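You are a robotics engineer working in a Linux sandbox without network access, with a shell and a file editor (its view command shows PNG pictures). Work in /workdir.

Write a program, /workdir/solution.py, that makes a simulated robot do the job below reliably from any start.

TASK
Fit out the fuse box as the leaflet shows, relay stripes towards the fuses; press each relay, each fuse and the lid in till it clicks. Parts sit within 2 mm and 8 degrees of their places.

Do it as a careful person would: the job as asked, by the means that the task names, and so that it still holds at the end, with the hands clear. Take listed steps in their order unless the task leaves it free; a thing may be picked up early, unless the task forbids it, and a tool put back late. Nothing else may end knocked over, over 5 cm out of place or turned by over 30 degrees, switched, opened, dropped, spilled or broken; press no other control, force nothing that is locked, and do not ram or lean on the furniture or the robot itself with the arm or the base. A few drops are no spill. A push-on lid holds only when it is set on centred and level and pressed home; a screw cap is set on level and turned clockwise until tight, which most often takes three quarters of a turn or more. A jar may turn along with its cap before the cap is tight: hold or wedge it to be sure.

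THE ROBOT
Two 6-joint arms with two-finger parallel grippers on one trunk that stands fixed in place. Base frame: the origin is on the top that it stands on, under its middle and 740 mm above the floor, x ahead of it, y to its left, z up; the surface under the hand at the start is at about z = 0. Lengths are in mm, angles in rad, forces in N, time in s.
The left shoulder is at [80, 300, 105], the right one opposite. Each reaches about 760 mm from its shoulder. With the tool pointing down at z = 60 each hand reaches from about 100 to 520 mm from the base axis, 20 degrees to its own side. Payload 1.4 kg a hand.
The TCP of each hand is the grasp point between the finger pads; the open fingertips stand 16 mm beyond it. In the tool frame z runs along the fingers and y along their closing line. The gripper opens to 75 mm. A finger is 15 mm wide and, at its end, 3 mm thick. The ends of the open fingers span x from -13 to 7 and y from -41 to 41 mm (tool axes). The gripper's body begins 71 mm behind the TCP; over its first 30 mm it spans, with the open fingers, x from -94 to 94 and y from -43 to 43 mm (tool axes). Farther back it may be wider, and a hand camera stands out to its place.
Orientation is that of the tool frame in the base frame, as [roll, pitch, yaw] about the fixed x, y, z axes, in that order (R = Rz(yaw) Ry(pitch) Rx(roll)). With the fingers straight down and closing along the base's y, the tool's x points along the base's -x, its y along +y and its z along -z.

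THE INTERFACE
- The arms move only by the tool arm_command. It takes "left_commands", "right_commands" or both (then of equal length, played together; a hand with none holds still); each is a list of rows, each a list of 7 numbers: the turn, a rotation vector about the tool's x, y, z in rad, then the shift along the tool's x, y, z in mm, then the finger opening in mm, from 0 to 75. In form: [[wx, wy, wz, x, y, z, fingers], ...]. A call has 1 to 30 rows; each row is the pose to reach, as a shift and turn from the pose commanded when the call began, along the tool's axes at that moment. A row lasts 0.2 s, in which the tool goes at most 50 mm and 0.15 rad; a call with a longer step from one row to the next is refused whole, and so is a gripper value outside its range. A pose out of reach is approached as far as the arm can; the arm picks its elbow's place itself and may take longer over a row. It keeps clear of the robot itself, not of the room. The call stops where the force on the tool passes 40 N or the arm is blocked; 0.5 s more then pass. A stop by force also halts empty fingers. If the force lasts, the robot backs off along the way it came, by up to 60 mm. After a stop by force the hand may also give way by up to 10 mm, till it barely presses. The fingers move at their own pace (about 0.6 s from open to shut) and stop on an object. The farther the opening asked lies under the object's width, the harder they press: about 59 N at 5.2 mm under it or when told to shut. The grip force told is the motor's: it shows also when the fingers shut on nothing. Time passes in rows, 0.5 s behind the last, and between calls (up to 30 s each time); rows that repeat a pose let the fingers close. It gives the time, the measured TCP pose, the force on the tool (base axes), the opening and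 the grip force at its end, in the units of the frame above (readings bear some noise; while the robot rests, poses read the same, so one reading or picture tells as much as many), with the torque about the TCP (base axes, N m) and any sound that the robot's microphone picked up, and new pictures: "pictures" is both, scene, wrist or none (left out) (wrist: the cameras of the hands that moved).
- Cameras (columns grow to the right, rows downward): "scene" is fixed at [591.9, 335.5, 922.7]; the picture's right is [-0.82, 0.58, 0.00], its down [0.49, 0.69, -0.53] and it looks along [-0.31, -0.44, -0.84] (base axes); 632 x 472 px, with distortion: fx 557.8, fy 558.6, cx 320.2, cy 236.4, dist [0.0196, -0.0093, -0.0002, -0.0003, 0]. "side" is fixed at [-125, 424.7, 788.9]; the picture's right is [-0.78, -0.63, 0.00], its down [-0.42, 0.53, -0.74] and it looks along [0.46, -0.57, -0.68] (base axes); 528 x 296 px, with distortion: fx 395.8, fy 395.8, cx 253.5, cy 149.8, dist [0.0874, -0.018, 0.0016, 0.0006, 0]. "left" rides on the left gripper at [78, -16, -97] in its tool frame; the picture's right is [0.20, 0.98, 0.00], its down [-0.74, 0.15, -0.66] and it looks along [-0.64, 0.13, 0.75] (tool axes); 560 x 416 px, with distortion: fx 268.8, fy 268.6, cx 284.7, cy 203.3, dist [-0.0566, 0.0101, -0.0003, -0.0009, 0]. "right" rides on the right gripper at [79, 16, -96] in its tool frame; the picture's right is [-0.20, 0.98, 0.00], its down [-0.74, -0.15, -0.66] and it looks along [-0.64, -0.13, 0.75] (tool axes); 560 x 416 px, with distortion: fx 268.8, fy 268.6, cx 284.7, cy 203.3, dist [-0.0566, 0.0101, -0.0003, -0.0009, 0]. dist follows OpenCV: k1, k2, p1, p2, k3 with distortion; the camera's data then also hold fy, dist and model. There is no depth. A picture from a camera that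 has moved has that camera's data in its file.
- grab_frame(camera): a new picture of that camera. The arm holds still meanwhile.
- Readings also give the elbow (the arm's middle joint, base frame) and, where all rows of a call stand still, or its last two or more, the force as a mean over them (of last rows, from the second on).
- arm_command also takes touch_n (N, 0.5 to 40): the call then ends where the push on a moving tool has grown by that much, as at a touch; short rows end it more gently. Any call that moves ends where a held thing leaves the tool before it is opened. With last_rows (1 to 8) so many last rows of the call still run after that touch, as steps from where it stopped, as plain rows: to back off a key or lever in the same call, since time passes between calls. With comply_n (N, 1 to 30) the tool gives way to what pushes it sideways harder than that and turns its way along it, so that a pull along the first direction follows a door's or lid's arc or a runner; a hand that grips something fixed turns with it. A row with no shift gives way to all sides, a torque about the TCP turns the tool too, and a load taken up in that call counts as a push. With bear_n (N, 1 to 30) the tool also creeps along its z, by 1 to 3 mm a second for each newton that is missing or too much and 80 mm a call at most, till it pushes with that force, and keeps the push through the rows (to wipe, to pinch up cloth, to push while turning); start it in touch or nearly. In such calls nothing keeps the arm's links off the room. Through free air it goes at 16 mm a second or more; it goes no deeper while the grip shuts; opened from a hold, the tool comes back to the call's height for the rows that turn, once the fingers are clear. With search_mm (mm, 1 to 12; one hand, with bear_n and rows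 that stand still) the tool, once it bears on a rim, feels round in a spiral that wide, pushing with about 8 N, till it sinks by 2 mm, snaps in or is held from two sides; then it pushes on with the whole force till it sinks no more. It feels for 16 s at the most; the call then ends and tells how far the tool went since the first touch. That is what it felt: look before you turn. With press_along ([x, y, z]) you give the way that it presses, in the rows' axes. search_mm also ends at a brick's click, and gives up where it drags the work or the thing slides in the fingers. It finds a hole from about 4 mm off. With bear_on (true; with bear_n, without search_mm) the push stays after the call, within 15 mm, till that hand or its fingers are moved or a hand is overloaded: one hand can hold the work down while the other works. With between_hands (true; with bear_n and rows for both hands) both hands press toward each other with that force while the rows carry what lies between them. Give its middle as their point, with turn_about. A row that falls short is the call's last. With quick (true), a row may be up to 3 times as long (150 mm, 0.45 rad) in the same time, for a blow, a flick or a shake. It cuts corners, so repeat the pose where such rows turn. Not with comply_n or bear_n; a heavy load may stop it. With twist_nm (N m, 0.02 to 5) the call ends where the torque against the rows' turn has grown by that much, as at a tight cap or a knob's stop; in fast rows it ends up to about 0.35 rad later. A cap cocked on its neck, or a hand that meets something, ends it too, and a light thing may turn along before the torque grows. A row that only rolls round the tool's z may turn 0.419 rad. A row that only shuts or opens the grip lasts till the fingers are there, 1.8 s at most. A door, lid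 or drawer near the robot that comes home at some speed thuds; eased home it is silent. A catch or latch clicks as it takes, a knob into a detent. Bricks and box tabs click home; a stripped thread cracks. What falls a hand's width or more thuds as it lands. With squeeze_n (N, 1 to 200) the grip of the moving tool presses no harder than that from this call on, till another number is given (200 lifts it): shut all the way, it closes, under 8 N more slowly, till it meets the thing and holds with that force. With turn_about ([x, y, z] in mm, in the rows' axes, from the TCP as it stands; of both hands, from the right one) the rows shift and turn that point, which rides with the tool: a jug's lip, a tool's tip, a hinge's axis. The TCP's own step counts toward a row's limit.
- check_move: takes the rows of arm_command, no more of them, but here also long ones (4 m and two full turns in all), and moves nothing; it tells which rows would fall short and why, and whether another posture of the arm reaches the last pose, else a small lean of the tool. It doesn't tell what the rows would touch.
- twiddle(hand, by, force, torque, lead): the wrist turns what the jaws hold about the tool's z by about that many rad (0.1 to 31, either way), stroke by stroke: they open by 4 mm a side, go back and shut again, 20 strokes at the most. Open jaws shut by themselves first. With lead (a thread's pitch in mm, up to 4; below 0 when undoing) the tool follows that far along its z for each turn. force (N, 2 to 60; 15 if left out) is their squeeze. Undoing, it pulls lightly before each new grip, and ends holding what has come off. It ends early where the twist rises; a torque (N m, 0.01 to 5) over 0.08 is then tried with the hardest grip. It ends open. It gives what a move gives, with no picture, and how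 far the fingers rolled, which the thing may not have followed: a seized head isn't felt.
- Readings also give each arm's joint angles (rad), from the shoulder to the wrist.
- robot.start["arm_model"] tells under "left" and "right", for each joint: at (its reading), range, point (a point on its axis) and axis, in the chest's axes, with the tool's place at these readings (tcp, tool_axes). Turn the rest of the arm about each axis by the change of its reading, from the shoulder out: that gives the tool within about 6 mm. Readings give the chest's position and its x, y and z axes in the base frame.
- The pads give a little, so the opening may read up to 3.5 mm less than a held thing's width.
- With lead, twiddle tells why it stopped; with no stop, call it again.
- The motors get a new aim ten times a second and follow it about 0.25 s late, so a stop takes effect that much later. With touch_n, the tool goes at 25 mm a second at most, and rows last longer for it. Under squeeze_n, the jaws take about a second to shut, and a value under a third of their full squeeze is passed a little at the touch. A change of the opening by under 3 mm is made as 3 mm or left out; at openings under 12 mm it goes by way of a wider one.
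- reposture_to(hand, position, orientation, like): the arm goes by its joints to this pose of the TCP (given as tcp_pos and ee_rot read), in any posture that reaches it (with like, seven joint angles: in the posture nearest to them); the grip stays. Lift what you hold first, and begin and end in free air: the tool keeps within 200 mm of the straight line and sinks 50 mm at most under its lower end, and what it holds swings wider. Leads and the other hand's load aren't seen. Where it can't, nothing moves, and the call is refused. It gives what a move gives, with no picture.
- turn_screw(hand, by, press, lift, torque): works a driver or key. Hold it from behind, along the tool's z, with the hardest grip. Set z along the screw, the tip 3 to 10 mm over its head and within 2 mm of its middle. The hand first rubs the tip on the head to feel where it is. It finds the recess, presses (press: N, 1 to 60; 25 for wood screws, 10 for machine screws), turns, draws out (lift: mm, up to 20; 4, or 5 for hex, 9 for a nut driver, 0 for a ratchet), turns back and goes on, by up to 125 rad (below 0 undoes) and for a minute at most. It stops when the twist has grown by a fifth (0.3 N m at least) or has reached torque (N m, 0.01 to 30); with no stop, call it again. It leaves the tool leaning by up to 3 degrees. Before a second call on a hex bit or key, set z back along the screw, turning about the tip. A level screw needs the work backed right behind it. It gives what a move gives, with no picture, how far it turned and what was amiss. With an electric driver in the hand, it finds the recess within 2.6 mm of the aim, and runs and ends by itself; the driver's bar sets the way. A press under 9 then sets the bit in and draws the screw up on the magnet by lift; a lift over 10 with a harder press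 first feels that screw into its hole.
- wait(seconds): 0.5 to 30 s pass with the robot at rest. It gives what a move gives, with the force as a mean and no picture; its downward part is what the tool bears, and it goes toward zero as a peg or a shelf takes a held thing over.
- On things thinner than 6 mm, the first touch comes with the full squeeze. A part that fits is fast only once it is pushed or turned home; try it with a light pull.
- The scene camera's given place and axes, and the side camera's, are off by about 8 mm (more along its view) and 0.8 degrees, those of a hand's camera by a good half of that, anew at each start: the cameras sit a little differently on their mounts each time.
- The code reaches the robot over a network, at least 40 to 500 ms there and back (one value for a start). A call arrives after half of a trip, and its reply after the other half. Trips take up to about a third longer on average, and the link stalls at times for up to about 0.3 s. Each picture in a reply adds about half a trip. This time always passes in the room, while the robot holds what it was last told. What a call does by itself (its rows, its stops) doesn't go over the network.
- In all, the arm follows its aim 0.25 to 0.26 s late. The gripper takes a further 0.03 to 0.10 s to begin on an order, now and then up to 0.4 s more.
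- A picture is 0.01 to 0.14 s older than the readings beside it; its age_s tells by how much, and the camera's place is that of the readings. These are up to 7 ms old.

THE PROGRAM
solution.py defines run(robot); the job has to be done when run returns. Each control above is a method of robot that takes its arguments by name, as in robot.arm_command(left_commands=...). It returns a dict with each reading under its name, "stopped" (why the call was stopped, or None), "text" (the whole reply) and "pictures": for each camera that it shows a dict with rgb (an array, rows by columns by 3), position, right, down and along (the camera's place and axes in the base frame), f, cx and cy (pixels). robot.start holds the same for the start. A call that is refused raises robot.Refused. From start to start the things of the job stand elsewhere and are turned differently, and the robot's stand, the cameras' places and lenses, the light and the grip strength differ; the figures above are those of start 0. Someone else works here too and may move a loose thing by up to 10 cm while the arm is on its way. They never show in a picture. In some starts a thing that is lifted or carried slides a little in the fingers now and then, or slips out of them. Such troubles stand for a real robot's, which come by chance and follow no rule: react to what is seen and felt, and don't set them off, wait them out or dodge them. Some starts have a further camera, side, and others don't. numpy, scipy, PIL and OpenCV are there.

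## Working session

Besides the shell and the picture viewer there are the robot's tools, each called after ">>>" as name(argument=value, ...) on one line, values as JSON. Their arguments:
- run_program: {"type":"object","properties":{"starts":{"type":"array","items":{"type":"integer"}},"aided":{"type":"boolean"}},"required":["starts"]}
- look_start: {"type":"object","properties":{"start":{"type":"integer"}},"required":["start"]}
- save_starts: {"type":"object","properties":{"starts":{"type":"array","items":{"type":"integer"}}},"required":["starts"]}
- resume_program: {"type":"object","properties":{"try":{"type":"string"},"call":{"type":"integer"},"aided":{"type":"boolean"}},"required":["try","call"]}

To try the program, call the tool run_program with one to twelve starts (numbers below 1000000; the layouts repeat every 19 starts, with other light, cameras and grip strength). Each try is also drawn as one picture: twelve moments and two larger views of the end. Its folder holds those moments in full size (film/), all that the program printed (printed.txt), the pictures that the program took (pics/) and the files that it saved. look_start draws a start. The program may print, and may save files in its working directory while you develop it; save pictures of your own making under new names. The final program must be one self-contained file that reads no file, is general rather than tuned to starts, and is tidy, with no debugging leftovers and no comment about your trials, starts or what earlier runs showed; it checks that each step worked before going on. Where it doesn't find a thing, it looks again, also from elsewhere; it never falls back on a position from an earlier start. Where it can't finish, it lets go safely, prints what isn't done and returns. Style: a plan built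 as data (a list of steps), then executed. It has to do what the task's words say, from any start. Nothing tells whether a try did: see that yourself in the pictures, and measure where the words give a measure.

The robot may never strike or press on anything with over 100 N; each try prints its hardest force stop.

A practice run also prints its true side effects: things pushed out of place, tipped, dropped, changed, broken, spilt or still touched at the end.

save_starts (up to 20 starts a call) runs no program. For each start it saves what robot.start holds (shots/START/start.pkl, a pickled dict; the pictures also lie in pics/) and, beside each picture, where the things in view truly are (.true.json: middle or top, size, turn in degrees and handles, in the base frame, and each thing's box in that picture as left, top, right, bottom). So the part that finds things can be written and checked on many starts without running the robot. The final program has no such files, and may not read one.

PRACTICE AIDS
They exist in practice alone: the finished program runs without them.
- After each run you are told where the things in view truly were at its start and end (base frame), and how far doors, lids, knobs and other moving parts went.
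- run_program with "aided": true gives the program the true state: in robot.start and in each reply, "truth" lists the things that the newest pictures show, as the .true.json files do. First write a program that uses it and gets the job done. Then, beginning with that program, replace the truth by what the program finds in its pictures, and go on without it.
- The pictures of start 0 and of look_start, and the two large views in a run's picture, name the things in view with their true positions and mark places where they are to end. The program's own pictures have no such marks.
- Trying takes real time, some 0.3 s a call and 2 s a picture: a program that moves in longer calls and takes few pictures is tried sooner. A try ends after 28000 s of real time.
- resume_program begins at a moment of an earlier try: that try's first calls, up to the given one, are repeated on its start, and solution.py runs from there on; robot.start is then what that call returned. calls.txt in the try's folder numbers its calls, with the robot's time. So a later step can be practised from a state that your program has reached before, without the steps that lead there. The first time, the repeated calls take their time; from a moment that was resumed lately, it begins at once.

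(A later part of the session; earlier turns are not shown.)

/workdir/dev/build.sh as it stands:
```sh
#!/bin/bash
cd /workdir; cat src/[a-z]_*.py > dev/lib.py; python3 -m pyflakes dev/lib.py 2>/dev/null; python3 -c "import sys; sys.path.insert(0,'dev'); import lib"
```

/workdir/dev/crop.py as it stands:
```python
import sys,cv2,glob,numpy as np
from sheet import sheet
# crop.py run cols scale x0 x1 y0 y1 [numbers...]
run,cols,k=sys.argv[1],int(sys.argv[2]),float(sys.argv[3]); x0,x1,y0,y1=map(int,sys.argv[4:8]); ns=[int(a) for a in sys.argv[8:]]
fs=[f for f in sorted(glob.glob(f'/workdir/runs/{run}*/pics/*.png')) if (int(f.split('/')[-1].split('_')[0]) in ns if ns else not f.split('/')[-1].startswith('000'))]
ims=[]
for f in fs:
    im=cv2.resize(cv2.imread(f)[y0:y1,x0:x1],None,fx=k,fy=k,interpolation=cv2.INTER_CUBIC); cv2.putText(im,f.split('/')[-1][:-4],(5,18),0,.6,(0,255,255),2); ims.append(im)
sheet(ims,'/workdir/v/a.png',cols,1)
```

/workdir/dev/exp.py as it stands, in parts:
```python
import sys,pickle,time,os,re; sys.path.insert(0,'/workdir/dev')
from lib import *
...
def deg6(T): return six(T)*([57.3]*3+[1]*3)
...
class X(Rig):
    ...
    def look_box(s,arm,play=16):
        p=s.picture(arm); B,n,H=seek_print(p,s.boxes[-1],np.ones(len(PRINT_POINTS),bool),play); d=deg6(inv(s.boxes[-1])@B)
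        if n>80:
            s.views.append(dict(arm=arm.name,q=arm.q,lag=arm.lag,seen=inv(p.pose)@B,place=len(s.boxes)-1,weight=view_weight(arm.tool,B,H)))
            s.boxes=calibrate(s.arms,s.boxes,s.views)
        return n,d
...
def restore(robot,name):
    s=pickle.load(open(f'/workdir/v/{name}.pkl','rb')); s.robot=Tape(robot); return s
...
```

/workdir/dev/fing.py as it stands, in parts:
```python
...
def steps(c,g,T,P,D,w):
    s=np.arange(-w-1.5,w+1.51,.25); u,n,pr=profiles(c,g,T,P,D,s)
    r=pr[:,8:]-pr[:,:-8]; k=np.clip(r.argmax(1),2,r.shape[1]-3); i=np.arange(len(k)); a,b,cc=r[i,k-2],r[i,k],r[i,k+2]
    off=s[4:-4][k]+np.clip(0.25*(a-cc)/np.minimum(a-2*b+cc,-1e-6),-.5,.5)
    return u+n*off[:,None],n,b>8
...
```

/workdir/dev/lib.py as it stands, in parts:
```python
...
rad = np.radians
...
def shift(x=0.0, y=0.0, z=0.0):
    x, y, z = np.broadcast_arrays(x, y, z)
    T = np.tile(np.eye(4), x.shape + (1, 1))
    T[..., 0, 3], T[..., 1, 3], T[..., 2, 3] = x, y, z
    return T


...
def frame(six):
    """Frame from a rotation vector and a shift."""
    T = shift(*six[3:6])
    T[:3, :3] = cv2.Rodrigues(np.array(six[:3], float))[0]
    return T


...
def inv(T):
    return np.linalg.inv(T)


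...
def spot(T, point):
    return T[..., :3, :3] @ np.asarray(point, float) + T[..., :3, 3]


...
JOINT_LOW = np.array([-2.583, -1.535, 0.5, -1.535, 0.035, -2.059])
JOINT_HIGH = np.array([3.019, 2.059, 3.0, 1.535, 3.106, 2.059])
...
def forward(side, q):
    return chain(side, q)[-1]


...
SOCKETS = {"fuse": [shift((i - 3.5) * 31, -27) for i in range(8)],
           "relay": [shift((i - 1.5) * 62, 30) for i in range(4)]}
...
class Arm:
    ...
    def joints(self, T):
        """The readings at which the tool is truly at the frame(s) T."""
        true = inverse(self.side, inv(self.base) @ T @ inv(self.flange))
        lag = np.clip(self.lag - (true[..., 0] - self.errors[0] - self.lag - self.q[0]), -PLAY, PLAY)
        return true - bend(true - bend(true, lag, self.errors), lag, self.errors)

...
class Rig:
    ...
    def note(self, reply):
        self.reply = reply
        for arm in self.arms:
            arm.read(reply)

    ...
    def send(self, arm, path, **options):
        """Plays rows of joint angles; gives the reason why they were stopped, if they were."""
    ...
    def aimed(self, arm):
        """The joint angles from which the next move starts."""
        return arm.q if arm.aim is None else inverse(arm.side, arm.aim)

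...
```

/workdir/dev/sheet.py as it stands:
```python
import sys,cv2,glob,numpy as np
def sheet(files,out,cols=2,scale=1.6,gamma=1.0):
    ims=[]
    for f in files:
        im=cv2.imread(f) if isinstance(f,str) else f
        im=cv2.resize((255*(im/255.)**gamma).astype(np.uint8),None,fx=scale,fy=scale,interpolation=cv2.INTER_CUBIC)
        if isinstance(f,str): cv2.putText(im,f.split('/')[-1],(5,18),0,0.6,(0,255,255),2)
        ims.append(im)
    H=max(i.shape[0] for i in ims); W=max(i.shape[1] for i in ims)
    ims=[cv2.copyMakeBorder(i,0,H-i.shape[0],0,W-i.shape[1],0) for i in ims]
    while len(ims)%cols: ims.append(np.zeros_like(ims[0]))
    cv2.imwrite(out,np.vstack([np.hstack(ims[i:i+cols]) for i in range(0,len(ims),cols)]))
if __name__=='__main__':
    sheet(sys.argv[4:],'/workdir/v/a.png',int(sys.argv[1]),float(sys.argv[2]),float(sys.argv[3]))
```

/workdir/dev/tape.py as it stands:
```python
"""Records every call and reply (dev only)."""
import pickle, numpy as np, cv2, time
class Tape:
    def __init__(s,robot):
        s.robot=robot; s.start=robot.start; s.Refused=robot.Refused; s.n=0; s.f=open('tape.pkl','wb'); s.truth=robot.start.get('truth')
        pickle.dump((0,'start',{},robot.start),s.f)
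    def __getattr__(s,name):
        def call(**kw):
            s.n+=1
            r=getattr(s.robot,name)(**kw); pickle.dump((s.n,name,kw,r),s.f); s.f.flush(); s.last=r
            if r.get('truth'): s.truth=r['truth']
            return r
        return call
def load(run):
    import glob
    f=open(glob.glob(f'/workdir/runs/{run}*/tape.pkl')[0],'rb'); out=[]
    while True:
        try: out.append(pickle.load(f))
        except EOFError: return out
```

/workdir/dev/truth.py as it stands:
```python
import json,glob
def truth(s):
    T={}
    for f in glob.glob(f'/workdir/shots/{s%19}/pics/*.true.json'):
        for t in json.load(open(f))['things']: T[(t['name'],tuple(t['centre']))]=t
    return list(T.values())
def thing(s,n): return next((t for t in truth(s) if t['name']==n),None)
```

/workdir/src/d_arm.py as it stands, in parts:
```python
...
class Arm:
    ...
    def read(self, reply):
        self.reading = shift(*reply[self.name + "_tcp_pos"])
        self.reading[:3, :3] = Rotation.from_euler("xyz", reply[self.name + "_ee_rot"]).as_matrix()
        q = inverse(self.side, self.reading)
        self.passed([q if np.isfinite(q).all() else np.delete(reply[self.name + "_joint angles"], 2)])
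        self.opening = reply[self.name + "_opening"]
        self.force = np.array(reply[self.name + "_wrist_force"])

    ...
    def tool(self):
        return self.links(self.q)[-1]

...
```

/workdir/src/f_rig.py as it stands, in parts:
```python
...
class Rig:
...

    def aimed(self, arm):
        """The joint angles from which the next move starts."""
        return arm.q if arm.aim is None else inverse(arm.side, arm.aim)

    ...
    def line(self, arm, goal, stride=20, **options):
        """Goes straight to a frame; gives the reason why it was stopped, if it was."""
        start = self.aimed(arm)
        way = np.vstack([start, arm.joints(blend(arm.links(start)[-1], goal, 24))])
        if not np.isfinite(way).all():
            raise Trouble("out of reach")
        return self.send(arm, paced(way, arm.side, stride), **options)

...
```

>>> resume_program(try="010_start3", call=93, aided=true)

```text
start 3: the program ran to its end; ended at 360 s after 81 calls; force stops 0; side effects: maxi fuse is still touched; picture: runs/012_start3/film.png
truly, at the start (base frame, mm): fuse box middle [310.0, -40.0, 25.0], turned -90.0 degrees; red fuse middle [165.0, 37.0, 4.0], turned 107.0 degrees; yellow fuse middle [272.0, 366.0, 4.0], turned 89.0 degrees; green fuse middle [462.0, 20.0, 4.0], turned 24.0 degrees; blue fuse middle [170.0, 380.0, 4.0], turned 174.0 degrees; yellow fuse middle [342.0, 396.0, 4.0], turned 48.0 degrees; orange fuse middle [324.0, 262.0, 24.0], turned 90.0 degrees; green fuse middle [324.0, 217.0, 24.0], turned 90.0 degrees; red fuse middle [534.0, 325.0, 4.0], turned -63.0 degrees; grey relay middle [387.0, 272.0, 28.0], turned 90.0 degrees; white relay middle [387.0, 208.0, 28.0], turned 90.0 degrees; grey relay middle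 [497.0, 203.0, 14.0], turned 96.0 degrees; teal relay middle [498.0, 104.0, 14.0], turned 22.0 degrees; clear lid middle [312.0, -367.0, 40.0], turned 142.0 degrees; fuse and relay board middle [354.0, 240.0, 10.0], turned -90.0 degrees; lid board middle [348.0, -324.0, 5.0], turned -90.0 degrees
truly, at the end (base frame, mm): fuse box middle [310.0, -40.0, 25.0], turned -90.0 degrees; red fuse middle [165.0, 37.0, 4.0], turned 107.0 degrees; yellow fuse middle [272.0, 366.0, 4.0], turned 89.0 degrees; green fuse middle [283.0, -1.0, 68.0], turned -90.0 degrees; blue fuse middle [170.0, 380.0, 4.0], turned 174.0 degrees; yellow fuse middle [342.0, 396.0, 4.0], turned 48.0 degrees; orange fuse middle [324.0, 262.0, 24.0], turned 90.0 degrees; green fuse middle [324.0, 217.0, 24.0], turned 90.0 degrees; red fuse middle [534.0, 325.0, 4.0], turned -63.0 degrees; grey relay middle [387.0, 272.0, 28.0], turned 90.0 degrees; white relay middle [387.0, 208.0, 28.0], turned 90.0 degrees; grey relay middle [497.0, 203.0, 14.0], turned 96.0 degrees; teal relay middle [498.0, 104.0, 14.0], turned 22.0 degrees; clear lid middle [312.0, -367.0, 40.0], turned 142.0 degrees; fuse and relay board middle [354.0, 240.0, 10.0], turned -90.0 degrees; fuse box leaflet middle [630.0, -40.0, 133.0], turned -90.0 degrees
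[0, 0, 0, 0, 0, 0] 0 [-0.1  0.1 -0.   0.2 -0.   2.7] -> [ 0.   0.5  0.1  0.2  0.  -4.3] 2s  None
[1, 0, 0, 0, 0, 0] 0 [ 0.  -0.8 -0.1  3.5 -0.   1. ] -> [ 0.4 -0.3  0.   2.1  0.3 -0.5] 2s  None
[-1, 0, 0, 0, 0, 0] 0 [-0.  -0.3 -0.2 -0.4  0.2  0.6] -> [ 0.4  0.5 -0.1 -1.9  0.8 -0.7] 2s  None
[2, 0, 0, 0, 0, 0] 0 [-0.1  0.  -0.1  0.6  0.3 -1.1] -> [ 0.2  0.5  0.   0.4  0.1 -6.4] 2s  None
[-2, 0, 0, 0, 0, 0] 0 [-0.3 -0.4 -0.  -1.2 -0.5  2.2] -> [ 0.2  0.1 -0.  -2.3  0.6 -0.3] 2s  None
[0, 1.5, 0, 0, 0, 0] 0 [-0.4 -0.5  0.4  1.   0.8 -0.2] -> [-0.3 -0.2  0.3  1.4  0.9 -1. ] 2s  None
[0, -1.5, 0, 0, 0, 0] 0 [ 0.2 -0.3  0.  -0.  -0.4 -1.4] -> [ 0.5  0.2  0.1 -0.1 -0.5 -4.4] 2s  None
[0, 3, 0, 0, 0, 0] 0 [-0.3 -0.4  0.4  1.1  3.6  0.6] -> [ 0.1  0.2  0.4 -0.6  4.8 -0.3] 2s  None
[2, 0, 0, 0, 0, 0] 4 [-0.6 -0.9 -0.2  4.8 -2.5  1. ] -> [ 0.1  0.9 -0.5  1.4 -2.4 -1.4] 18s  None
[0, 3, 0, 0, 0, 0] 4 [-0.6 -0.8  0.1  1.4  2.1 -0.7] -> [ 1.3  1.5 -0.7  0.3  3.2 -1.3] 17s  None
[-2.5, -2.5, 0, 0, 0, 0] 4 [-0.1 -0.  -0.6 -4.1 -1.7 -0.7] -> [ 0.3  1.   0.2 -4.9 -1.8 -1.7] 17s  None
[1, 1, 0, 0, 0, 4] 4 [-0.4  0.3  4.  -1.7  0.3 -0.9] -> [-0.3  0.6  3.9 -2.5  0.2 -1.5] 17s  None
[1, 1, 0, 0, 0, 8] 4 [-0.1 -0.3  8.3  0.2  0.7 -0.7] -> [ 0.7 -0.8  7.5  0.4  0.7 -1.7] 17s  None
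[1, 1, 0, 5, 0, 0] 4 [ 4.9 -0.6 -0.1  1.7  0.7 -0.2] -> [ 5.6  0.5 -1.1  1.2  0.9 -0.7] 17s  None
[1, 1, 0, 0, 5, 0] 4 [-0.3  4.9  0.2  0.5  0.6 -0.7] -> [ 0.6  6.8 -0.5 -1.4  0.3 -1.7] 17s  None
[3, 3, 0, 3, 3, 3] 4 [ 2.8  3.2  3.1  0.2  2.8 -0.9] -> [ 2.9  3.8  4.1 -0.9  2.2 -1.3] 17s  None
(326, array([ 0.1,  0.1, -0.2,  0.2,  0.8, -0.2]))
```

```bash
cd /workdir; python3 - <<'E'
import sys; sys.path.insert(0,'dev')
import tape
L=tape.load('012')
for n,name,kw,r in L:
    if name=='arm_command' and (n<30 or 'bear_n' in kw): print(n,len(kw['right_commands']),[round(v,1) for v in kw['right_commands'][-1][3:6]],'bear' if 'bear_n' in kw else '',r['right_tcp_pos'],r['right_wrist_force'],r['right_opening'],r.get('heard'),r['stopped'], [ (t['centre'],t['tilt']) for t in r.get('truth',[]) if t['name']=='green fuse' and t['centre'][1]<100])
print([ (t['centre'],t['tilt']) for t in L[-1][3].get('truth',[]) if t['name']=='green fuse' and t['centre'][1]<100],L[-2][3]['right_tcp_pos'])
E
ls runs/012_start3/pics | tail -4; python3 dev/crop.py 012 2 3 170 400 50 260 $(ls runs/012_start3/pics/*right.png | tail -2 | xargs -n1 basename | cut -c1-3 | sed 's/^0*//')
```

```text
2 2 [0.7, -2.3, 20.1]  [282.5, 10.8, 92.6] [1.4, 0.4, 1.4] 8.1 None None [([283.0, 6.0, 70.0], 2)]
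3 5 [0.0, 0.0, 0.0] bear [282.4, 10.6, 85.6] [0.5, 1.3, 5.9] 8.1 None None [([283.0, 6.0, 63.0], 2)]
4 1 [-2.4, 0.3, -11.8]  [281.8, 10.1, 89.8] [-1.3, -1.2, 0.2] 8.1 None None [([283.0, 5.0, 67.0], 2)]
5 1 [1.3, -0.4, 4.5]  [282.4, 11.0, 87.7] [1.4, 3.6, 1.5] 8.1 None None [([283.0, 6.0, 65.0], 2)]
6 1 [-0.6, -0.5, -5.2]  [282.8, 10.5, 88.8] [-2.4, -1.5, -0.3] 8.1 None None [([283.0, 6.0, 66.0], 2)]
7 1 [-0.0, -0.1, -4.2]  [281.2, 8.9, 90.8] [0.0, -1.1, 0.1] 8.1 None None [([283.0, 3.0, 68.0], 1)]
8 5 [-0.0, 0.0, -0.0] bear [281.2, 10.0, 89.4] [2.1, 2.3, 6.2] 8.1 None None [([283.0, 4.0, 67.0], 2)]
9 1 [-2.5, 0.1, -11.7]  [279.3, 7.9, 91.7] [-1.4, -3.1, 0.4] 8.1 None None [([281.0, 2.0, 69.0], 1)]
10 1 [1.7, 2.8, 8.4]  [280.0, 10.1, 89.4] [-1.1, -2.4, 0.7] 8.1 None None [([282.0, 4.0, 67.0], 1)]
11 1 [-2.0, 2.8, -3.2]  [282.6, 13.5, 89.7] [0.0, -0.8, 0.2] 8.1 None None [([285.0, 8.0, 67.0], 2)]
12 1 [0.2, -0.9, -3.3]  [281.4, 12.5, 90.5] [0.6, 0.3, 0.4] 8.1 None None [([284.0, 6.0, 68.0], 2)]
13 5 [-0.0, -0.0, 0.0] bear [281.8, 13.5, 89.3] [-1.1, -3.2, 2.5] 8.1 None None [([284.0, 7.0, 67.0], 2)]
14 1 [-2.4, 0.3, -11.7]  [281.8, 11.8, 94.1] [-1.4, -2.9, -0.7] 8.1 None None [([283.0, 6.0, 72.0], 2)]
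15 1 [1.1, -4.7, 8.3]  [283.4, 11.8, 89.4] [0.6, 2.4, 4.7] 8.1 None None [([284.0, 7.0, 67.0], 2)]
16 1 [0.7, -2.4, -3.7]  [282.2, 10.7, 87.7] [1.3, 4.0, 2.0] 8.1 None None [([283.0, 6.0, 65.0], 2)]
17 1 [-0.9, -1.3, -5.1]  [281.6, 11.3, 88.8] [4.2, 5.8, 0.6] 8.1 None None [([283.0, 6.0, 66.0], 2)]
18 5 [0.0, -0.0, -0.0] bear [282.3, 10.4, 83.5] [1.6, 4.1, 5.3] 8.1 None None [([283.0, 6.0, 61.0], 2)]
19 1 [-2.4, 0.3, -11.8]  [281.7, 10.2, 86.9] [-2.0, -1.9, 0.7] 8.1 None None [([283.0, 6.0, 64.0], 2)]
20 1 [1.5, 3.5, 2.4]  [281.1, 11.8, 88.2] [-2.2, -2.9, 0.0] 8.1 None None [([283.0, 6.0, 66.0], 1)]
21 1 [-2.2, 1.3, -4.4]  [280.7, 11.0, 91.1] [3.2, 2.0, 0.7] 8.1 None None [([283.0, 5.0, 68.0], 1)]
22 1 [-1.7, 2.3, -1.5]  [281.9, 12.6, 92.1] [-2.2, -3.2, 0.0] 8.1 None None [([284.0, 6.0, 70.0], 1)]
23 5 [-0.0, 0.0, -0.0] bear [282.6, 13.5, 89.6] [5.0, 4.5, 7.3] 8.1 None None [([285.0, 7.0, 67.0], 2)]
24 1 [-2.4, 0.2, -11.8]  [282.3, 12.8, 94.9] [-1.6, -1.4, 0.7] 8.1 None None [([284.0, 7.0, 73.0], 2)]
25 1 [0.4, -2.6, 8.8]  [284.3, 13.2, 89.9] [1.7, 3.5, 4.9] 8.1 None None [([285.0, 8.0, 67.0], 2)]
26 1 [0.5, -1.5, -3.2]  [283.2, 12.4, 89.4] [-3.4, -3.7, -1.1] 8.1 None None [([284.0, 7.0, 67.0], 2)]
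27 1 [-0.4, -0.6, -3.5]  [283.3, 10.5, 89.6] [1.5, 0.7, -0.7] 8.1 None None [([284.0, 5.0, 67.0], 1)]
28 5 [-0.0, -0.0, 0.0] bear [283.5, 9.8, 88.8] [0.4, 2.1, 9.2] 8.1 None None [([284.0, 5.0, 67.0], 1)]
29 1 [-2.3, 0.1, -11.8]  [282.1, 9.0, 92.3] [-0.6, 0.4, -0.7] 8.1 None None [([283.0, 4.0, 70.0], 1)]
33 5 [-0.0, 0.0, 0.0] bear [280.5, 11.8, 85.6] [1.3, 1.9, 5.2] 8.1 None None [([283.0, 6.0, 63.0], 2)]
38 5 [-0.0, 0.0, -0.0] bear [286.9, 11.7, 89.6] [2.1, 4.2, 5.9] 8.1 None None [([287.0, 7.0, 67.0], 2)]
43 5 [0.0, -0.0, -0.0] bear [279.6, 9.4, 88.5] [-0.9, -1.8, 10.7] 7.8 None None [([282.0, 3.0, 67.0], 2)]
48 5 [-0.0, -0.0, -0.0] bear [283.8, 10.6, 88.7] [0.8, -1.0, 11.1] 7.8 None None [([285.0, 6.0, 67.0], 2)]
53 5 [-0.0, -0.0, -0.0] bear [280.4, 15.4, 88.3] [0.8, 0.4, 11.6] 7.8 None None [([283.0, 9.0, 67.0], 1)]
58 5 [0.0, 0.0, 0.0] bear [282.1, 13.8, 88.4] [-3.9, -4.6, 9.5] 7.8 None None [([283.0, 8.0, 67.0], 1)]
63 5 [0.0, -0.0, -0.0] bear [281.5, 12.1, 88.3] [-0.1, -3.1, 10.4] 7.8 None None [([284.0, 5.0, 67.0], 1)]
68 5 [0.0, -0.0, -0.0] bear [279.1, 10.3, 89.6] [-1.9, -3.0, 10.5] 8.1 None None [([282.0, 4.0, 68.0], 5)]
73 5 [0.0, -0.0, 0.0] bear [282.5, 8.2, 88.3] [-1.4, -3.7, 10.0] 8.1 None None [([285.0, 4.0, 67.0], 6)]
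78 5 [0.0, -0.0, 0.0] bear [282.5, 10.1, 88.9] [1.1, 2.5, 11.7] 8.1 None None [([284.0, 6.0, 67.0], 4)]
[([283.0, 0.0, 68.0], 4)] [282.8, 6.2, 89.4]
117_right.json
117_right.png
209_right.json
209_right.png
```

View /workdir/v/a.png

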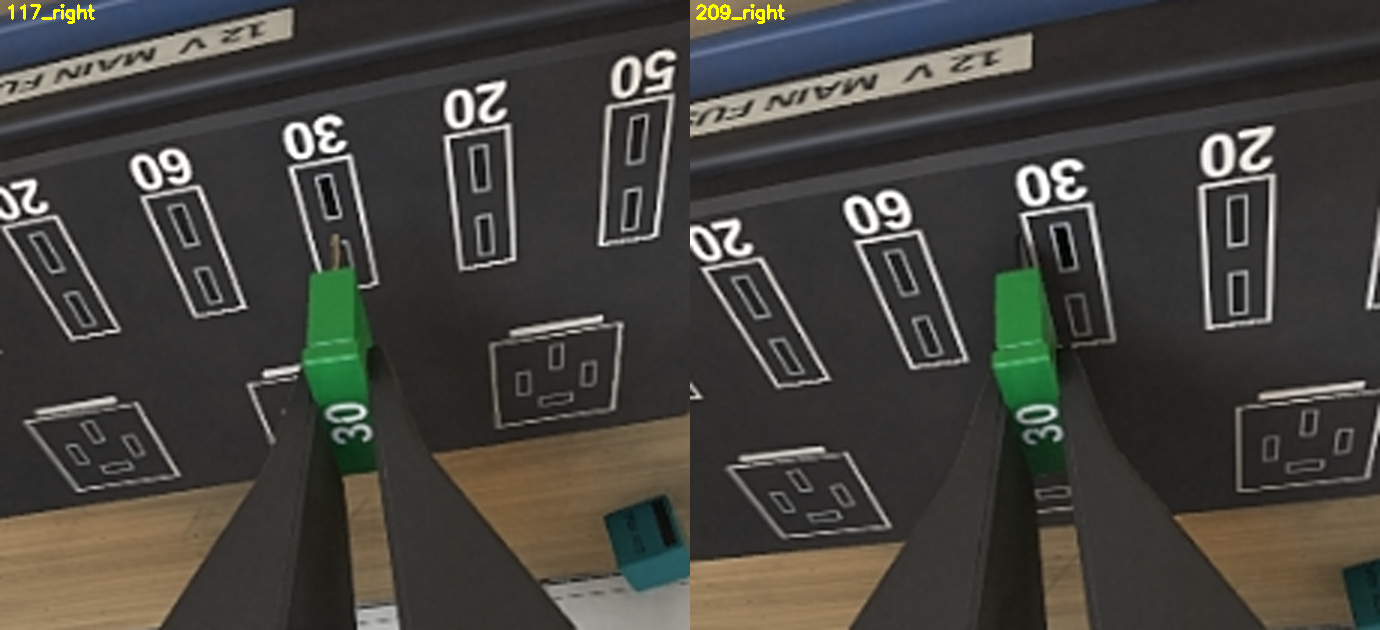

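```bash
cd /workdir; cat > solution.py <<'E'
import sys; sys.path.insert(0,'/workdir/dev')
from exp import *
def run(robot):
    x=restore(robot,'s3_fuse'); L,R=x.arms
    q0=R.joints(shift(z=15)@R.tool); T=forward(1,q0)
    x.note(x.robot.reposture_to(hand='right',position=T[:3,3].tolist(),orientation=Rotation.from_matrix(T[:3,:3]).as_euler('xyz').tolist())); R.aim=T
    out=[(q0,R.q,1,x.reply['time'])]; rng=np.random.default_rng(0); q=q0.copy()
    def go(q,n=1):
        x.send(R,np.linspace(x.aimed(R),q,n+1)[1:]); out.append((q.copy(),R.q,n,x.reply['time']))
    for k in range(3): go(q)
    d=rad(np.array([.12,.12,-.12,.2,.2,.2]))
    for s,n in ((1,8),(-1,12),(1,4)):
        for k in range(n): q=q+s*d; go(q)
    for k in range(30):
        q=q+rng.normal(size=6)*d*3-(q-q0)*.2; go(q,(1,4)[k%2])
        if k%5==0: go(q)
    pickle.dump(out,open('steps.pkl','wb'))
E
cat > t.py <<'E'
import sys,pickle,glob,numpy as np,cv2; sys.path.insert(0,'dev')
from lib import *
o=pickle.load(open(sorted(glob.glob('runs/*/steps.pkl'))[-1],'rb')); C=np.degrees([a[0] for a in o]); Q=np.degrees([a[1] for a in o])
im=np.full((1200,1700,3),255,np.uint8)
for j in range(6):
    k=90/max(abs(C[:,j]-C[0,j]).max(),.5)
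    for A,c in ((C,(255,0,0)),(Q,(0,0,255))):
        p=np.c_[20+np.arange(len(A))*25,100+200*j-(A[:,j]-C[0,j])*k].astype(int); cv2.polylines(im,[p],False,c,1)
        for u in p: cv2.circle(im,u,3,c,-1)
    cv2.putText(im,'j%d  100px=%.2f deg'%(j+1,100/k),(5,200*j+20),0,.6,(0,0,0))
cv2.imwrite('v/a.png',im)
np.set_printoptions(precision=2,suppress=True,linewidth=170)
for i in range(0,len(C)):
    if i<32: print(i,Q[i]-C[i],(forward(1,rad(Q[i]))-forward(1,rad(C[i])))[:3,3])
E
```

```text
(no output)
```

>>> resume_program(try="010_start3", call=93)

```text
start 3: the program ran to its end; ended at 218 s after 64 calls; force stops 0; side effects: maxi fuse is still touched; picture: runs/013_start3/film.png
truly, at the start (base frame, mm): fuse box middle [310.0, -40.0, 25.0], turned -90.0 degrees; red fuse middle [165.0, 37.0, 4.0], turned 107.0 degrees; yellow fuse middle [272.0, 366.0, 4.0], turned 89.0 degrees; green fuse middle [462.0, 20.0, 4.0], turned 24.0 degrees; blue fuse middle [170.0, 380.0, 4.0], turned 174.0 degrees; yellow fuse middle [342.0, 396.0, 4.0], turned 48.0 degrees; orange fuse middle [324.0, 262.0, 24.0], turned 90.0 degrees; green fuse middle [324.0, 217.0, 24.0], turned 90.0 degrees; red fuse middle [534.0, 325.0, 4.0], turned -63.0 degrees; grey relay middle [387.0, 272.0, 28.0], turned 90.0 degrees; white relay middle [387.0, 208.0, 28.0], turned 90.0 degrees; grey relay middle [497.0, 203.0, 14.0], turned 96.0 degrees; teal relay middle [498.0, 104.0, 14.0], turned 22.0 degrees; clear lid middle [312.0, -367.0, 40.0], turned 142.0 degrees; fuse and relay board middle [354.0, 240.0, 10.0], turned -90.0 degrees; lid board middle [348.0, -324.0, 5.0], turned -90.0 degrees
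truly, at the end (base frame, mm): fuse box middle [310.0, -40.0, 25.0], turned -90.0 degrees; red fuse middle [165.0, 37.0, 4.0], turned 107.0 degrees; yellow fuse middle [272.0, 366.0, 4.0], turned 89.0 degrees; green fuse middle [280.0, 9.0, 100.0], turned -89.0 degrees; blue fuse middle [170.0, 380.0, 4.0], turned 174.0 degrees; yellow fuse middle [342.0, 396.0, 4.0], turned 48.0 degrees; orange fuse middle [324.0, 262.0, 24.0], turned 90.0 degrees; green fuse middle [324.0, 217.0, 24.0], turned 90.0 degrees; red fuse middle [534.0, 325.0, 4.0], turned -63.0 degrees; grey relay middle [387.0, 272.0, 28.0], turned 90.0 degrees; white relay middle [387.0, 208.0, 28.0], turned 90.0 degrees; grey relay middle [497.0, 203.0, 14.0], turned 96.0 degrees; teal relay middle [498.0, 104.0, 14.0], turned 22.0 degrees; clear lid middle [312.0, -367.0, 40.0], turned 142.0 degrees; fuse and relay board middle [354.0, 240.0, 10.0], turned -90.0 degrees; fuse box leaflet middle [630.0, -40.0, 133.0], turned -90.0 degrees
```

```bash
cd /workdir; python3 t.py
```

```text
0 [ 0.02 -0.21  0.52 -0.31  0.    0.02] [-0.55 -0.53 -0.99]
1 [ 0.02 -0.21  0.52 -0.31  0.    0.02] [-0.55 -0.53 -0.99]
2 [ 0.03 -0.19  0.49 -0.3   0.    0.03] [-0.55 -0.43 -0.99]
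3 [ 0.02 -0.17  0.47 -0.3   0.    0.02] [-0.45 -0.43 -0.99]
4 [-0.1  -0.29  0.59 -0.5  -0.2  -0.18] [-0.06 -0.41 -0.72]
5 [-0.06 -0.37  0.54 -0.44 -0.08 -0.32] [-0.08 -0.59 -0.05]
6 [-0.15 -0.02 -0.18  0.22  0.02  0.1 ] [ 0.7  -0.78  0.92]
7 [-0.17 -0.09 -0.13  0.09 -0.29 -0.23] [ 0.28 -0.26  1.18]
8 [-0.15 -0.29  0.16 -0.16 -0.18 -0.21] [ 0.36 -0.44  1.14]
9 [-0.07 -0.29  0.46 -0.25 -0.15 -0.09] [-0.46 -0.71 -0.2 ]
10 [-0.22 -0.44  0.59 -0.38 -0.38 -0.21] [-0.19 -0.99  0.26]
11 [-0.32 -0.47  0.43 -0.4  -0.37 -0.39] [ 0.79 -0.97  1.11]
12 [-0.13 -0.35  0.36 -0.25 -0.18 -0.23] [ 0.01 -0.69  0.66]
13 [-0.1  -0.19  0.23 -0.08  0.02 -0.01] [ 0.24 -0.91  0.2 ]
14 [ 0.04 -0.06  0.07  0.15  0.23  0.21] [-0.24 -0.84  0.04]
15 [-0.08  0.07 -0.12  0.26 -0.04 -0.14] [-0.02 -0.86  0.08]
16 [ 0.12  0.14 -0.19  0.41  0.26  0.13] [-0.6  -0.68 -0.08]
17 [0.15 0.19 0.07 0.   0.39 0.37] [ 0.02  0.01 -1.55]
18 [ 0.14  0.22 -0.14  0.17  0.15  0.12] [-0.46  0.29 -0.82]
19 [ 0.3   0.37 -0.32  0.34  0.44  0.35] [-0.65  0.57 -0.99]
20 [ 0.34  0.36 -0.2   0.    0.54  0.52] [-0.03  1.46 -1.47]
21 [ 0.2   0.5  -0.31  0.18  0.37  0.18] [ 0.18  0.74 -1.84]
22 [ 0.3   0.37 -0.16  0.04  0.55  0.43] [-0.    1.03 -1.72]
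23 [ 0.15  0.52 -0.28  0.2   0.15  0.26] [-0.19  0.82 -2.1 ]
24 [ 0.21  0.11  0.25 -0.16 -0.01  0.01] [-1.3   0.63 -1.82]
25 [ 0.09  0.02  0.21 -0.03 -0.12  0.01] [-1.22  0.04 -1.04]
26 [-0.08 -0.04  0.3  -0.28 -0.34 -0.08] [-0.33  0.26 -0.97]
27 [-0.12 -0.16  0.42 -0.32 -0.34 -0.4 ] [-0.35 -0.43 -0.79]
28 [-0.14 -0.    0.06  0.01  0.   -0.04] [ 0.62 -0.8  -0.28]
29 [-0.07  0.    0.08 -0.01  0.01 -0.02] [ 0.22 -0.5  -0.38]
30 [-0.19 -0.14 -0.24  0.38  0.02  0.02] [ 0.65 -1.31  1.92]
31 [ 0.27 -0.09  0.02 -0.    0.31  0.22] [-0.77  0.56  0.43]
```

View /workdir/v/a.png

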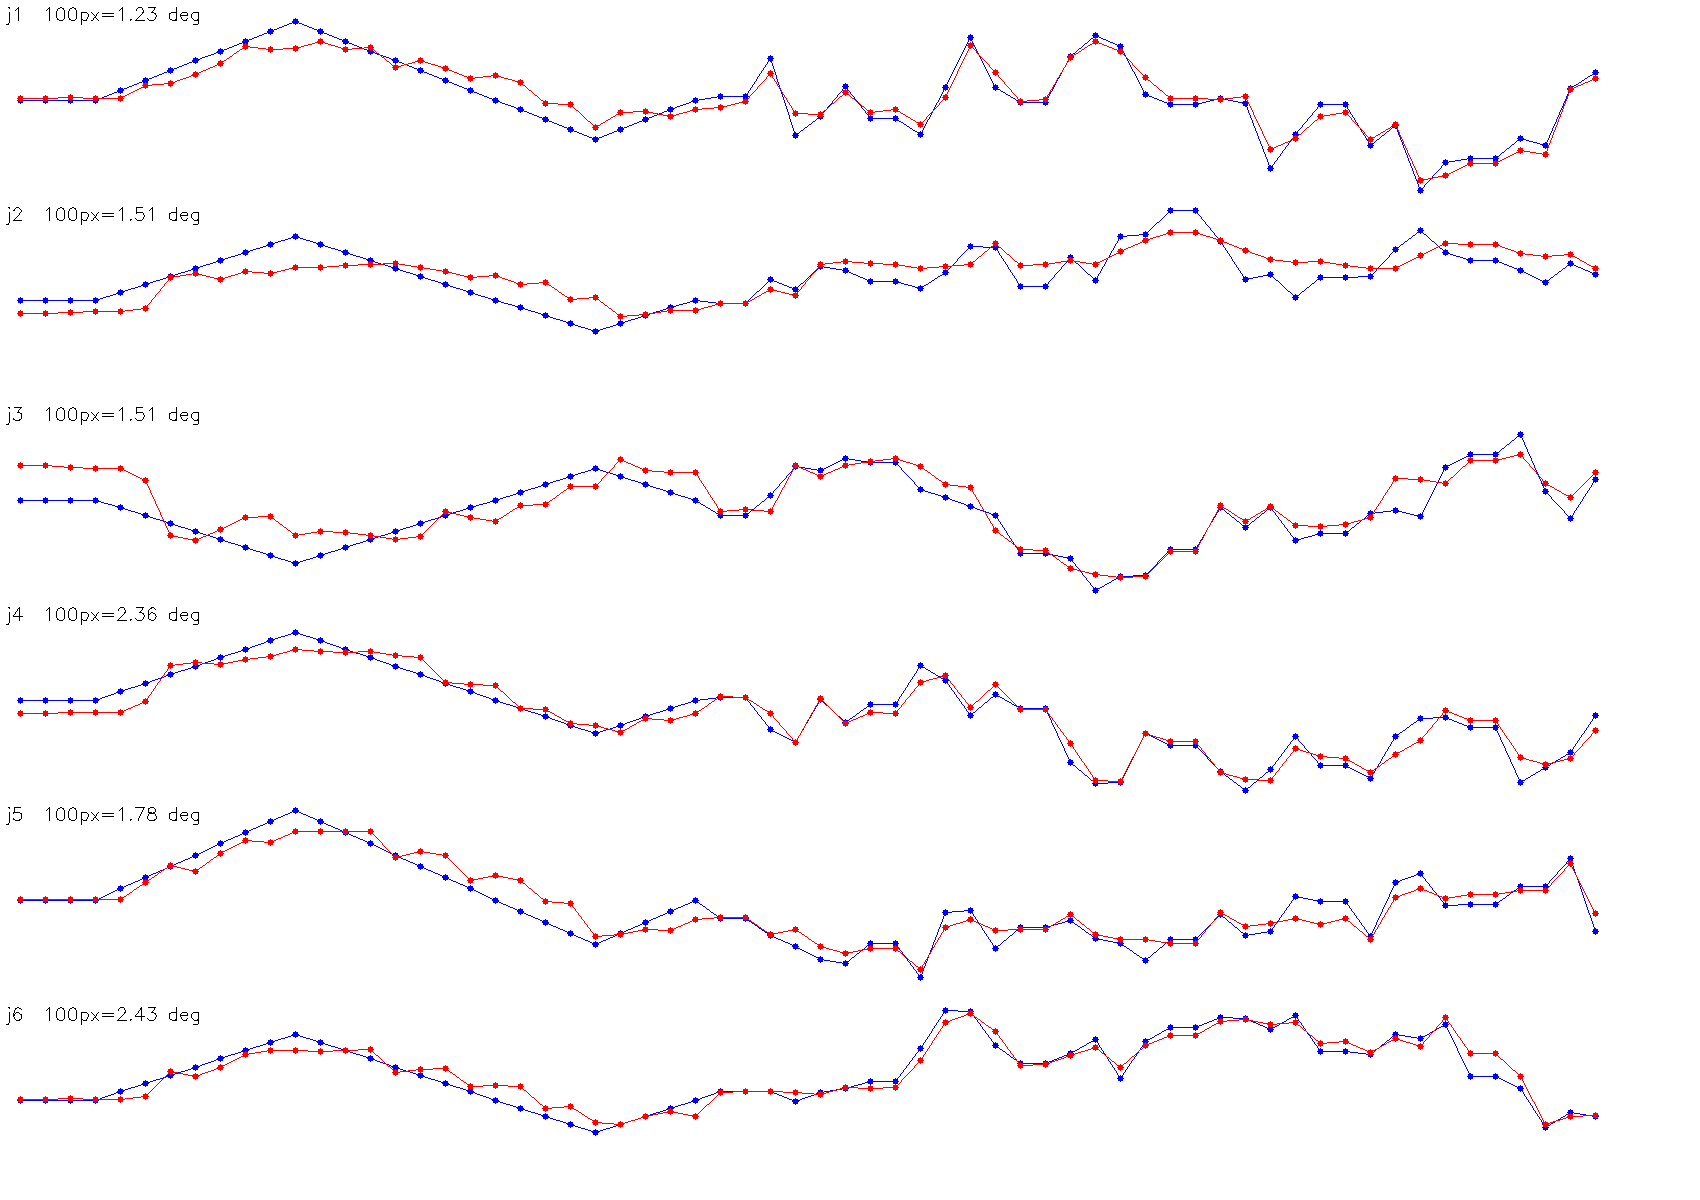

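```bash
cd /workdir; python3 - <<'E'
s=open('src/f_rig.py').read()
s=s.replace('''    def aimed(self, arm):''','''    def anchor(self, arm):
        """Commands the pose that the arm is in, so that the command is known again; in free air only."""
        aim = forward(arm.side, np.clip(arm.q, JOINT_LOW + 0.02, JOINT_HIGH - 0.02))
        try:
            self.note(self.robot.reposture_to(
                hand=arm.name, position=aim[:3, 3].tolist(), like=np.insert(arm.q, 2, 0).tolist(),
                orientation=Rotation.from_matrix(aim[:3, :3]).as_euler("xyz").tolist()))
            arm.aim = aim
        except self.robot.Refused:
            arm.aim = None

    def aimed(self, arm):''')
open('src/f_rig.py','w').write(s)
E
dev/build.sh
cat > solution.py <<'E'
import sys; sys.path.insert(0,'/workdir/dev')
from exp import *
def run(robot):
    x=restore(robot,'s3_fuse'); L,R=x.arms
    S=x.boxes[-1]@SOCKETS['fuse'][2]
    x.robot.grab_frame(camera='right'); t=[t for t in x.robot.truth if t['name']=='green fuse' and t['centre'][2]>60][0]
    P=R.tool@R.load.T; P[:3,3]+=np.array(t['centre'])+[.5,-.7,0]-spot(P,[0,0,4.6]); R.load.T=inv(R.tool)@P
    tip=lambda: deg6(inv(S)@R.tool@R.load.T@shift(z=-12))
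    def trial(d,search):
        D=shift(z=-12)@frame([*rad(d[3:]),*d[:3]])@shift(z=12)
        at=lambda *v: S@shift(*v)@shift(z=12)@D@inv(R.load.T)
        x.anchor(R); x.line(R,at(0,0,3)); a=tip()
        down=(R.tool[:3,:3].T@[0,0,-1]).tolist(); t0=x.reply['time']
        if search>0: st=x.send(R,np.array([x.aimed(R)]*5),bear_n=8,press_along=down,search_mm=search)
        elif search==0: st=x.line(R,at(0,0,-4),2)
        else:
            way=[(0,0,1),(0,0,-1)]+[(3.5*np.sin(k*np.pi/4)*min(1,k/4),1.5*np.sin(k*np.pi/12),search) for k in range(25)]+[(0,0,-4)]*2
            st=x.send(R,np.array([R.joints(at(*w)) for w in way]))
        print(d,search,a,'->',tip(),'%.0fs'%(x.reply['time']-t0),(st or '')[30:70],x.reply.get('heard'),R.force)
        for k in range(3):
            if tip()[5]<6: R.aim=None; x.line(R,shift(z=16)@R.tool)
    for d in ((0,0),(.8,0),(-.8,0),(0,1),(0,-1),(0,2),(0,-2)): trial([*d,0,0,0,0],0)
    for s in (-2,-3.5,4,8):
        for d in ((2,0,0,0,0,0),(-1.5,1.5,0,0,0,0),(1,-2.5,0,0,0,0),(1,1,0,0,0,4)): trial(list(d),s)
    x.anchor(R); x.line(R,S@shift(z=35)@inv(R.load.T)); print(x.look_box(R))
E
```

```text
(no output)
```

>>> resume_program(try="010_start3", call=93, aided=true)

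```text
start 3: the program ran to its end; ended at 428 s after 104 calls; force stops 0; side effects: maxi fuse is still touched; picture: runs/014_start3/film.png
truly, at the start (base frame, mm): fuse box middle [310.0, -40.0, 25.0], turned -90.0 degrees; red fuse middle [165.0, 37.0, 4.0], turned 107.0 degrees; yellow fuse middle [272.0, 366.0, 4.0], turned 89.0 degrees; green fuse middle [462.0, 20.0, 4.0], turned 24.0 degrees; blue fuse middle [170.0, 380.0, 4.0], turned 174.0 degrees; yellow fuse middle [342.0, 396.0, 4.0], turned 48.0 degrees; orange fuse middle [324.0, 262.0, 24.0], turned 90.0 degrees; green fuse middle [324.0, 217.0, 24.0], turned 90.0 degrees; red fuse middle [534.0, 325.0, 4.0], turned -63.0 degrees; grey relay middle [387.0, 272.0, 28.0], turned 90.0 degrees; white relay middle [387.0, 208.0, 28.0], turned 90.0 degrees; grey relay middle [497.0, 203.0, 14.0], turned 96.0 degrees; teal relay middle [498.0, 104.0, 14.0], turned 22.0 degrees; clear lid middle [312.0, -367.0, 40.0], turned 142.0 degrees; fuse and relay board middle [354.0, 240.0, 10.0], turned -90.0 degrees; lid board middle [348.0, -324.0, 5.0], turned -90.0 degrees
truly, at the end (base frame, mm): fuse box middle [310.0, -40.0, 25.0], turned -90.0 degrees; red fuse middle [165.0, 37.0, 4.0], turned 107.0 degrees; yellow fuse middle [272.0, 366.0, 4.0], turned 89.0 degrees; green fuse middle [283.0, 4.0, 88.0], turned -89.0 degrees; blue fuse middle [170.0, 380.0, 4.0], turned 174.0 degrees; yellow fuse middle [342.0, 396.0, 4.0], turned 48.0 degrees; orange fuse middle [324.0, 262.0, 24.0], turned 90.0 degrees; green fuse middle [324.0, 217.0, 24.0], turned 90.0 degrees; red fuse middle [534.0, 325.0, 4.0], turned -63.0 degrees; grey relay middle [387.0, 272.0, 28.0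], turned 90.0 degrees; white relay middle [387.0, 208.0, 28.0], turned 90.0 degrees; grey relay middle [497.0, 203.0, 14.0], turned 96.0 degrees; teal relay middle [498.0, 104.0, 14.0], turned 22.0 degrees; clear lid middle [312.0, -367.0, 40.0], turned 142.0 degrees; fuse and relay board middle [354.0, 240.0, 10.0], turned -90.0 degrees; fuse box leaflet middle [630.0, -40.0, 133.0], turned -90.0 degrees
 -0.1  0.3  0.6 -0.8] 2s  None [0.5 0.5 1.2]
[-0.8, 0, 0, 0, 0, 0] 0 [ 0.2  0.1  0.1 -0.5 -0.1  4.6] -> [ 0.   0.1  0.1 -0.5 -0.5 -1.1] 2s  None [0.8 0.6 1.3]
[0, 1, 0, 0, 0, 0] 0 [ 0.   0.1 -0.  -0.1  0.8  4.9] -> [ 0.1  0.2  0.  -0.5  1.5 -0. ] 2s  None [-0.9  0.2  2.6]
[0, -1, 0, 0, 0, 0] 0 [-0.1 -0.2 -0.  -0.2 -0.9  4.3] -> [-0.  -0.   0.  -0.3 -1.1 -1.6] 2s  None [1.3 0.4 1.2]
[0, 2, 0, 0, 0, 0] 0 [ 0.   0.1  0.1 -0.1  2.   5.3] -> [ 0.1  0.1  0.  -0.4  3.  -0.4] 2s  None [0.4 1.1 3. ]
[0, -2, 0, 0, 0, 0] 0 [-0.4 -0.5  0.2  0.8 -2.4  2.4] -> [-0.  -0.   0.1 -0.1 -2.3 -0.3] 2s  None [0.8 0.3 0.6]
[2, 0, 0, 0, 0, 0] -2 [-0.  -0.   0.   1.5  0.3  4.6] -> [-0.   0.   0.1  0.2 -0.4 -2.5] 6s  None [0.6 2.  1.9]
[-1.5, 1.5, 0, 0, 0, 0] -2 [ 0.1  0.1  0.  -2.   1.7  4.8] -> [ 0.1  0.1 -0.  -2.6  1.5 -0.1] 6s  None [1.3 1.8 1.9]
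[1, -2.5, 0, 0, 0, 0] -2 [-0.4 -0.5  0.1  1.3 -2.7  0.5] -> [ 0.1  0.1  0.  -1.  -2.5 -0. ] 6s  None [2.  2.5 3.9]
[1, 1, 0, 0, 0, 4] -2 [ 0.4 -0.1  4.   1.5  2.2  3.9] -> [ 0.2  0.2  4.  -0.6  0.9 -0.2] 6s  None [1.5 2.6 2.5]
[2, 0, 0, 0, 0, 0] -3.5 [-0.1 -0.1  0.   1.5  0.2  2.5] -> [ 0.2  0.5 -0.1 -0.6 -0.6 -2.4] 6s  None [1.6 2.1 2.1]
[-1.5, 1.5, 0, 0, 0, 0] -3.5 [-0.   0.2 -0.1 -2.   0.7  5.4] -> [-0.   0.4  0.  -2.6  1.3 -0.1] 6s  None [ 0.2 -0.2  1.1]
[1, -2.5, 0, 0, 0, 0] -3.5 [-0.5 -0.3  0.2  0.6 -3.2  1.8] -> [-0.   0.2 -0.1 -1.  -2.3 -0. ] 6s  None [1.2 1.8 3.8]
[1, 1, 0, 0, 0, 4] -3.5 [0.3 0.2 3.8 0.8 1.6 5.1] -> [ 0.1  0.2  4.  -0.6  0.7 -0.2] 6s  None [0.6 1.1 1.9]
[2, 0, 0, 0, 0, 0] 4 [-0.5 -0.3  0.1  2.7 -1.6  1.4] -> [ 0.4  1.3 -0.5  1.2 -1.6 -1.5] 18s  None [ 0.2  0.4 14.5]
[-1.5, 1.5, 0, 0, 0, 0] 4 [ 0.   0.2 -0.2 -1.6  1.   5.4] -> [ 0.4  1.6  0.4 -4.3  0.9 -1.6] 18s  None [-1.7 -5.2  7.5]
[1, -2.5, 0, 0, 0, 0] 4 [-0.5 -0.3  0.3  1.  -3.7  0.9] -> [ 0.9  1.7  0.4 -0.1 -2.8 -1.5] 18s  None [-2.6 -3.4  9.9]
[1, 1, 0, 0, 0, 4] 4 [0.2 0.2 4.  1.3 0.9 5.5] -> [ 0.7  0.9  3.6  0.4  0.9 -1.4] 18s  None [-1.1 -2.1 11.8]
[2, 0, 0, 0, 0, 0] 8 [-0.4 -0.4  0.4  2.3 -0.5  0.4] -> [ 2.4  0.6 -0.2 -1.4 -2.4 -1.3] 17s  None [-1.1 -8.7  9.8]
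[-1.5, 1.5, 0, 0, 0, 0] 8 [ 0.4  0.1 -0.2 -0.9  2.2  5.9] -> [ 2.7  0.2 -0.1 -4.2  0.5 -1.5] 18s  None [-1.1 -8.1  9. ]
[1, -2.5, 0, 0, 0, 0] 8 [ 0.  -0.1  0.1  1.1 -1.9  1.4] -> [ 3.   0.8 -0.  -1.  -2.9 -0.8] 18s  None [ 0.9 -4.4 11.2]
[1, 1, 0, 0, 0, 4] 8 [0.5 0.3 3.7 1.1 1.3 5.2] -> [ 3.   0.4  3.8 -2.1  0.9 -1.1] 18s  None [-0.2 -4.8 10.8]
(338, array([ 0. ,  0.1, -0.1, -0.1, -0.1,  0.4]))
```

```bash
cd /workdir
python3 dev/sheet.py 5 0.62 1 shots/{0..18}/pics/000_left.png
```

```text
(no output)
```

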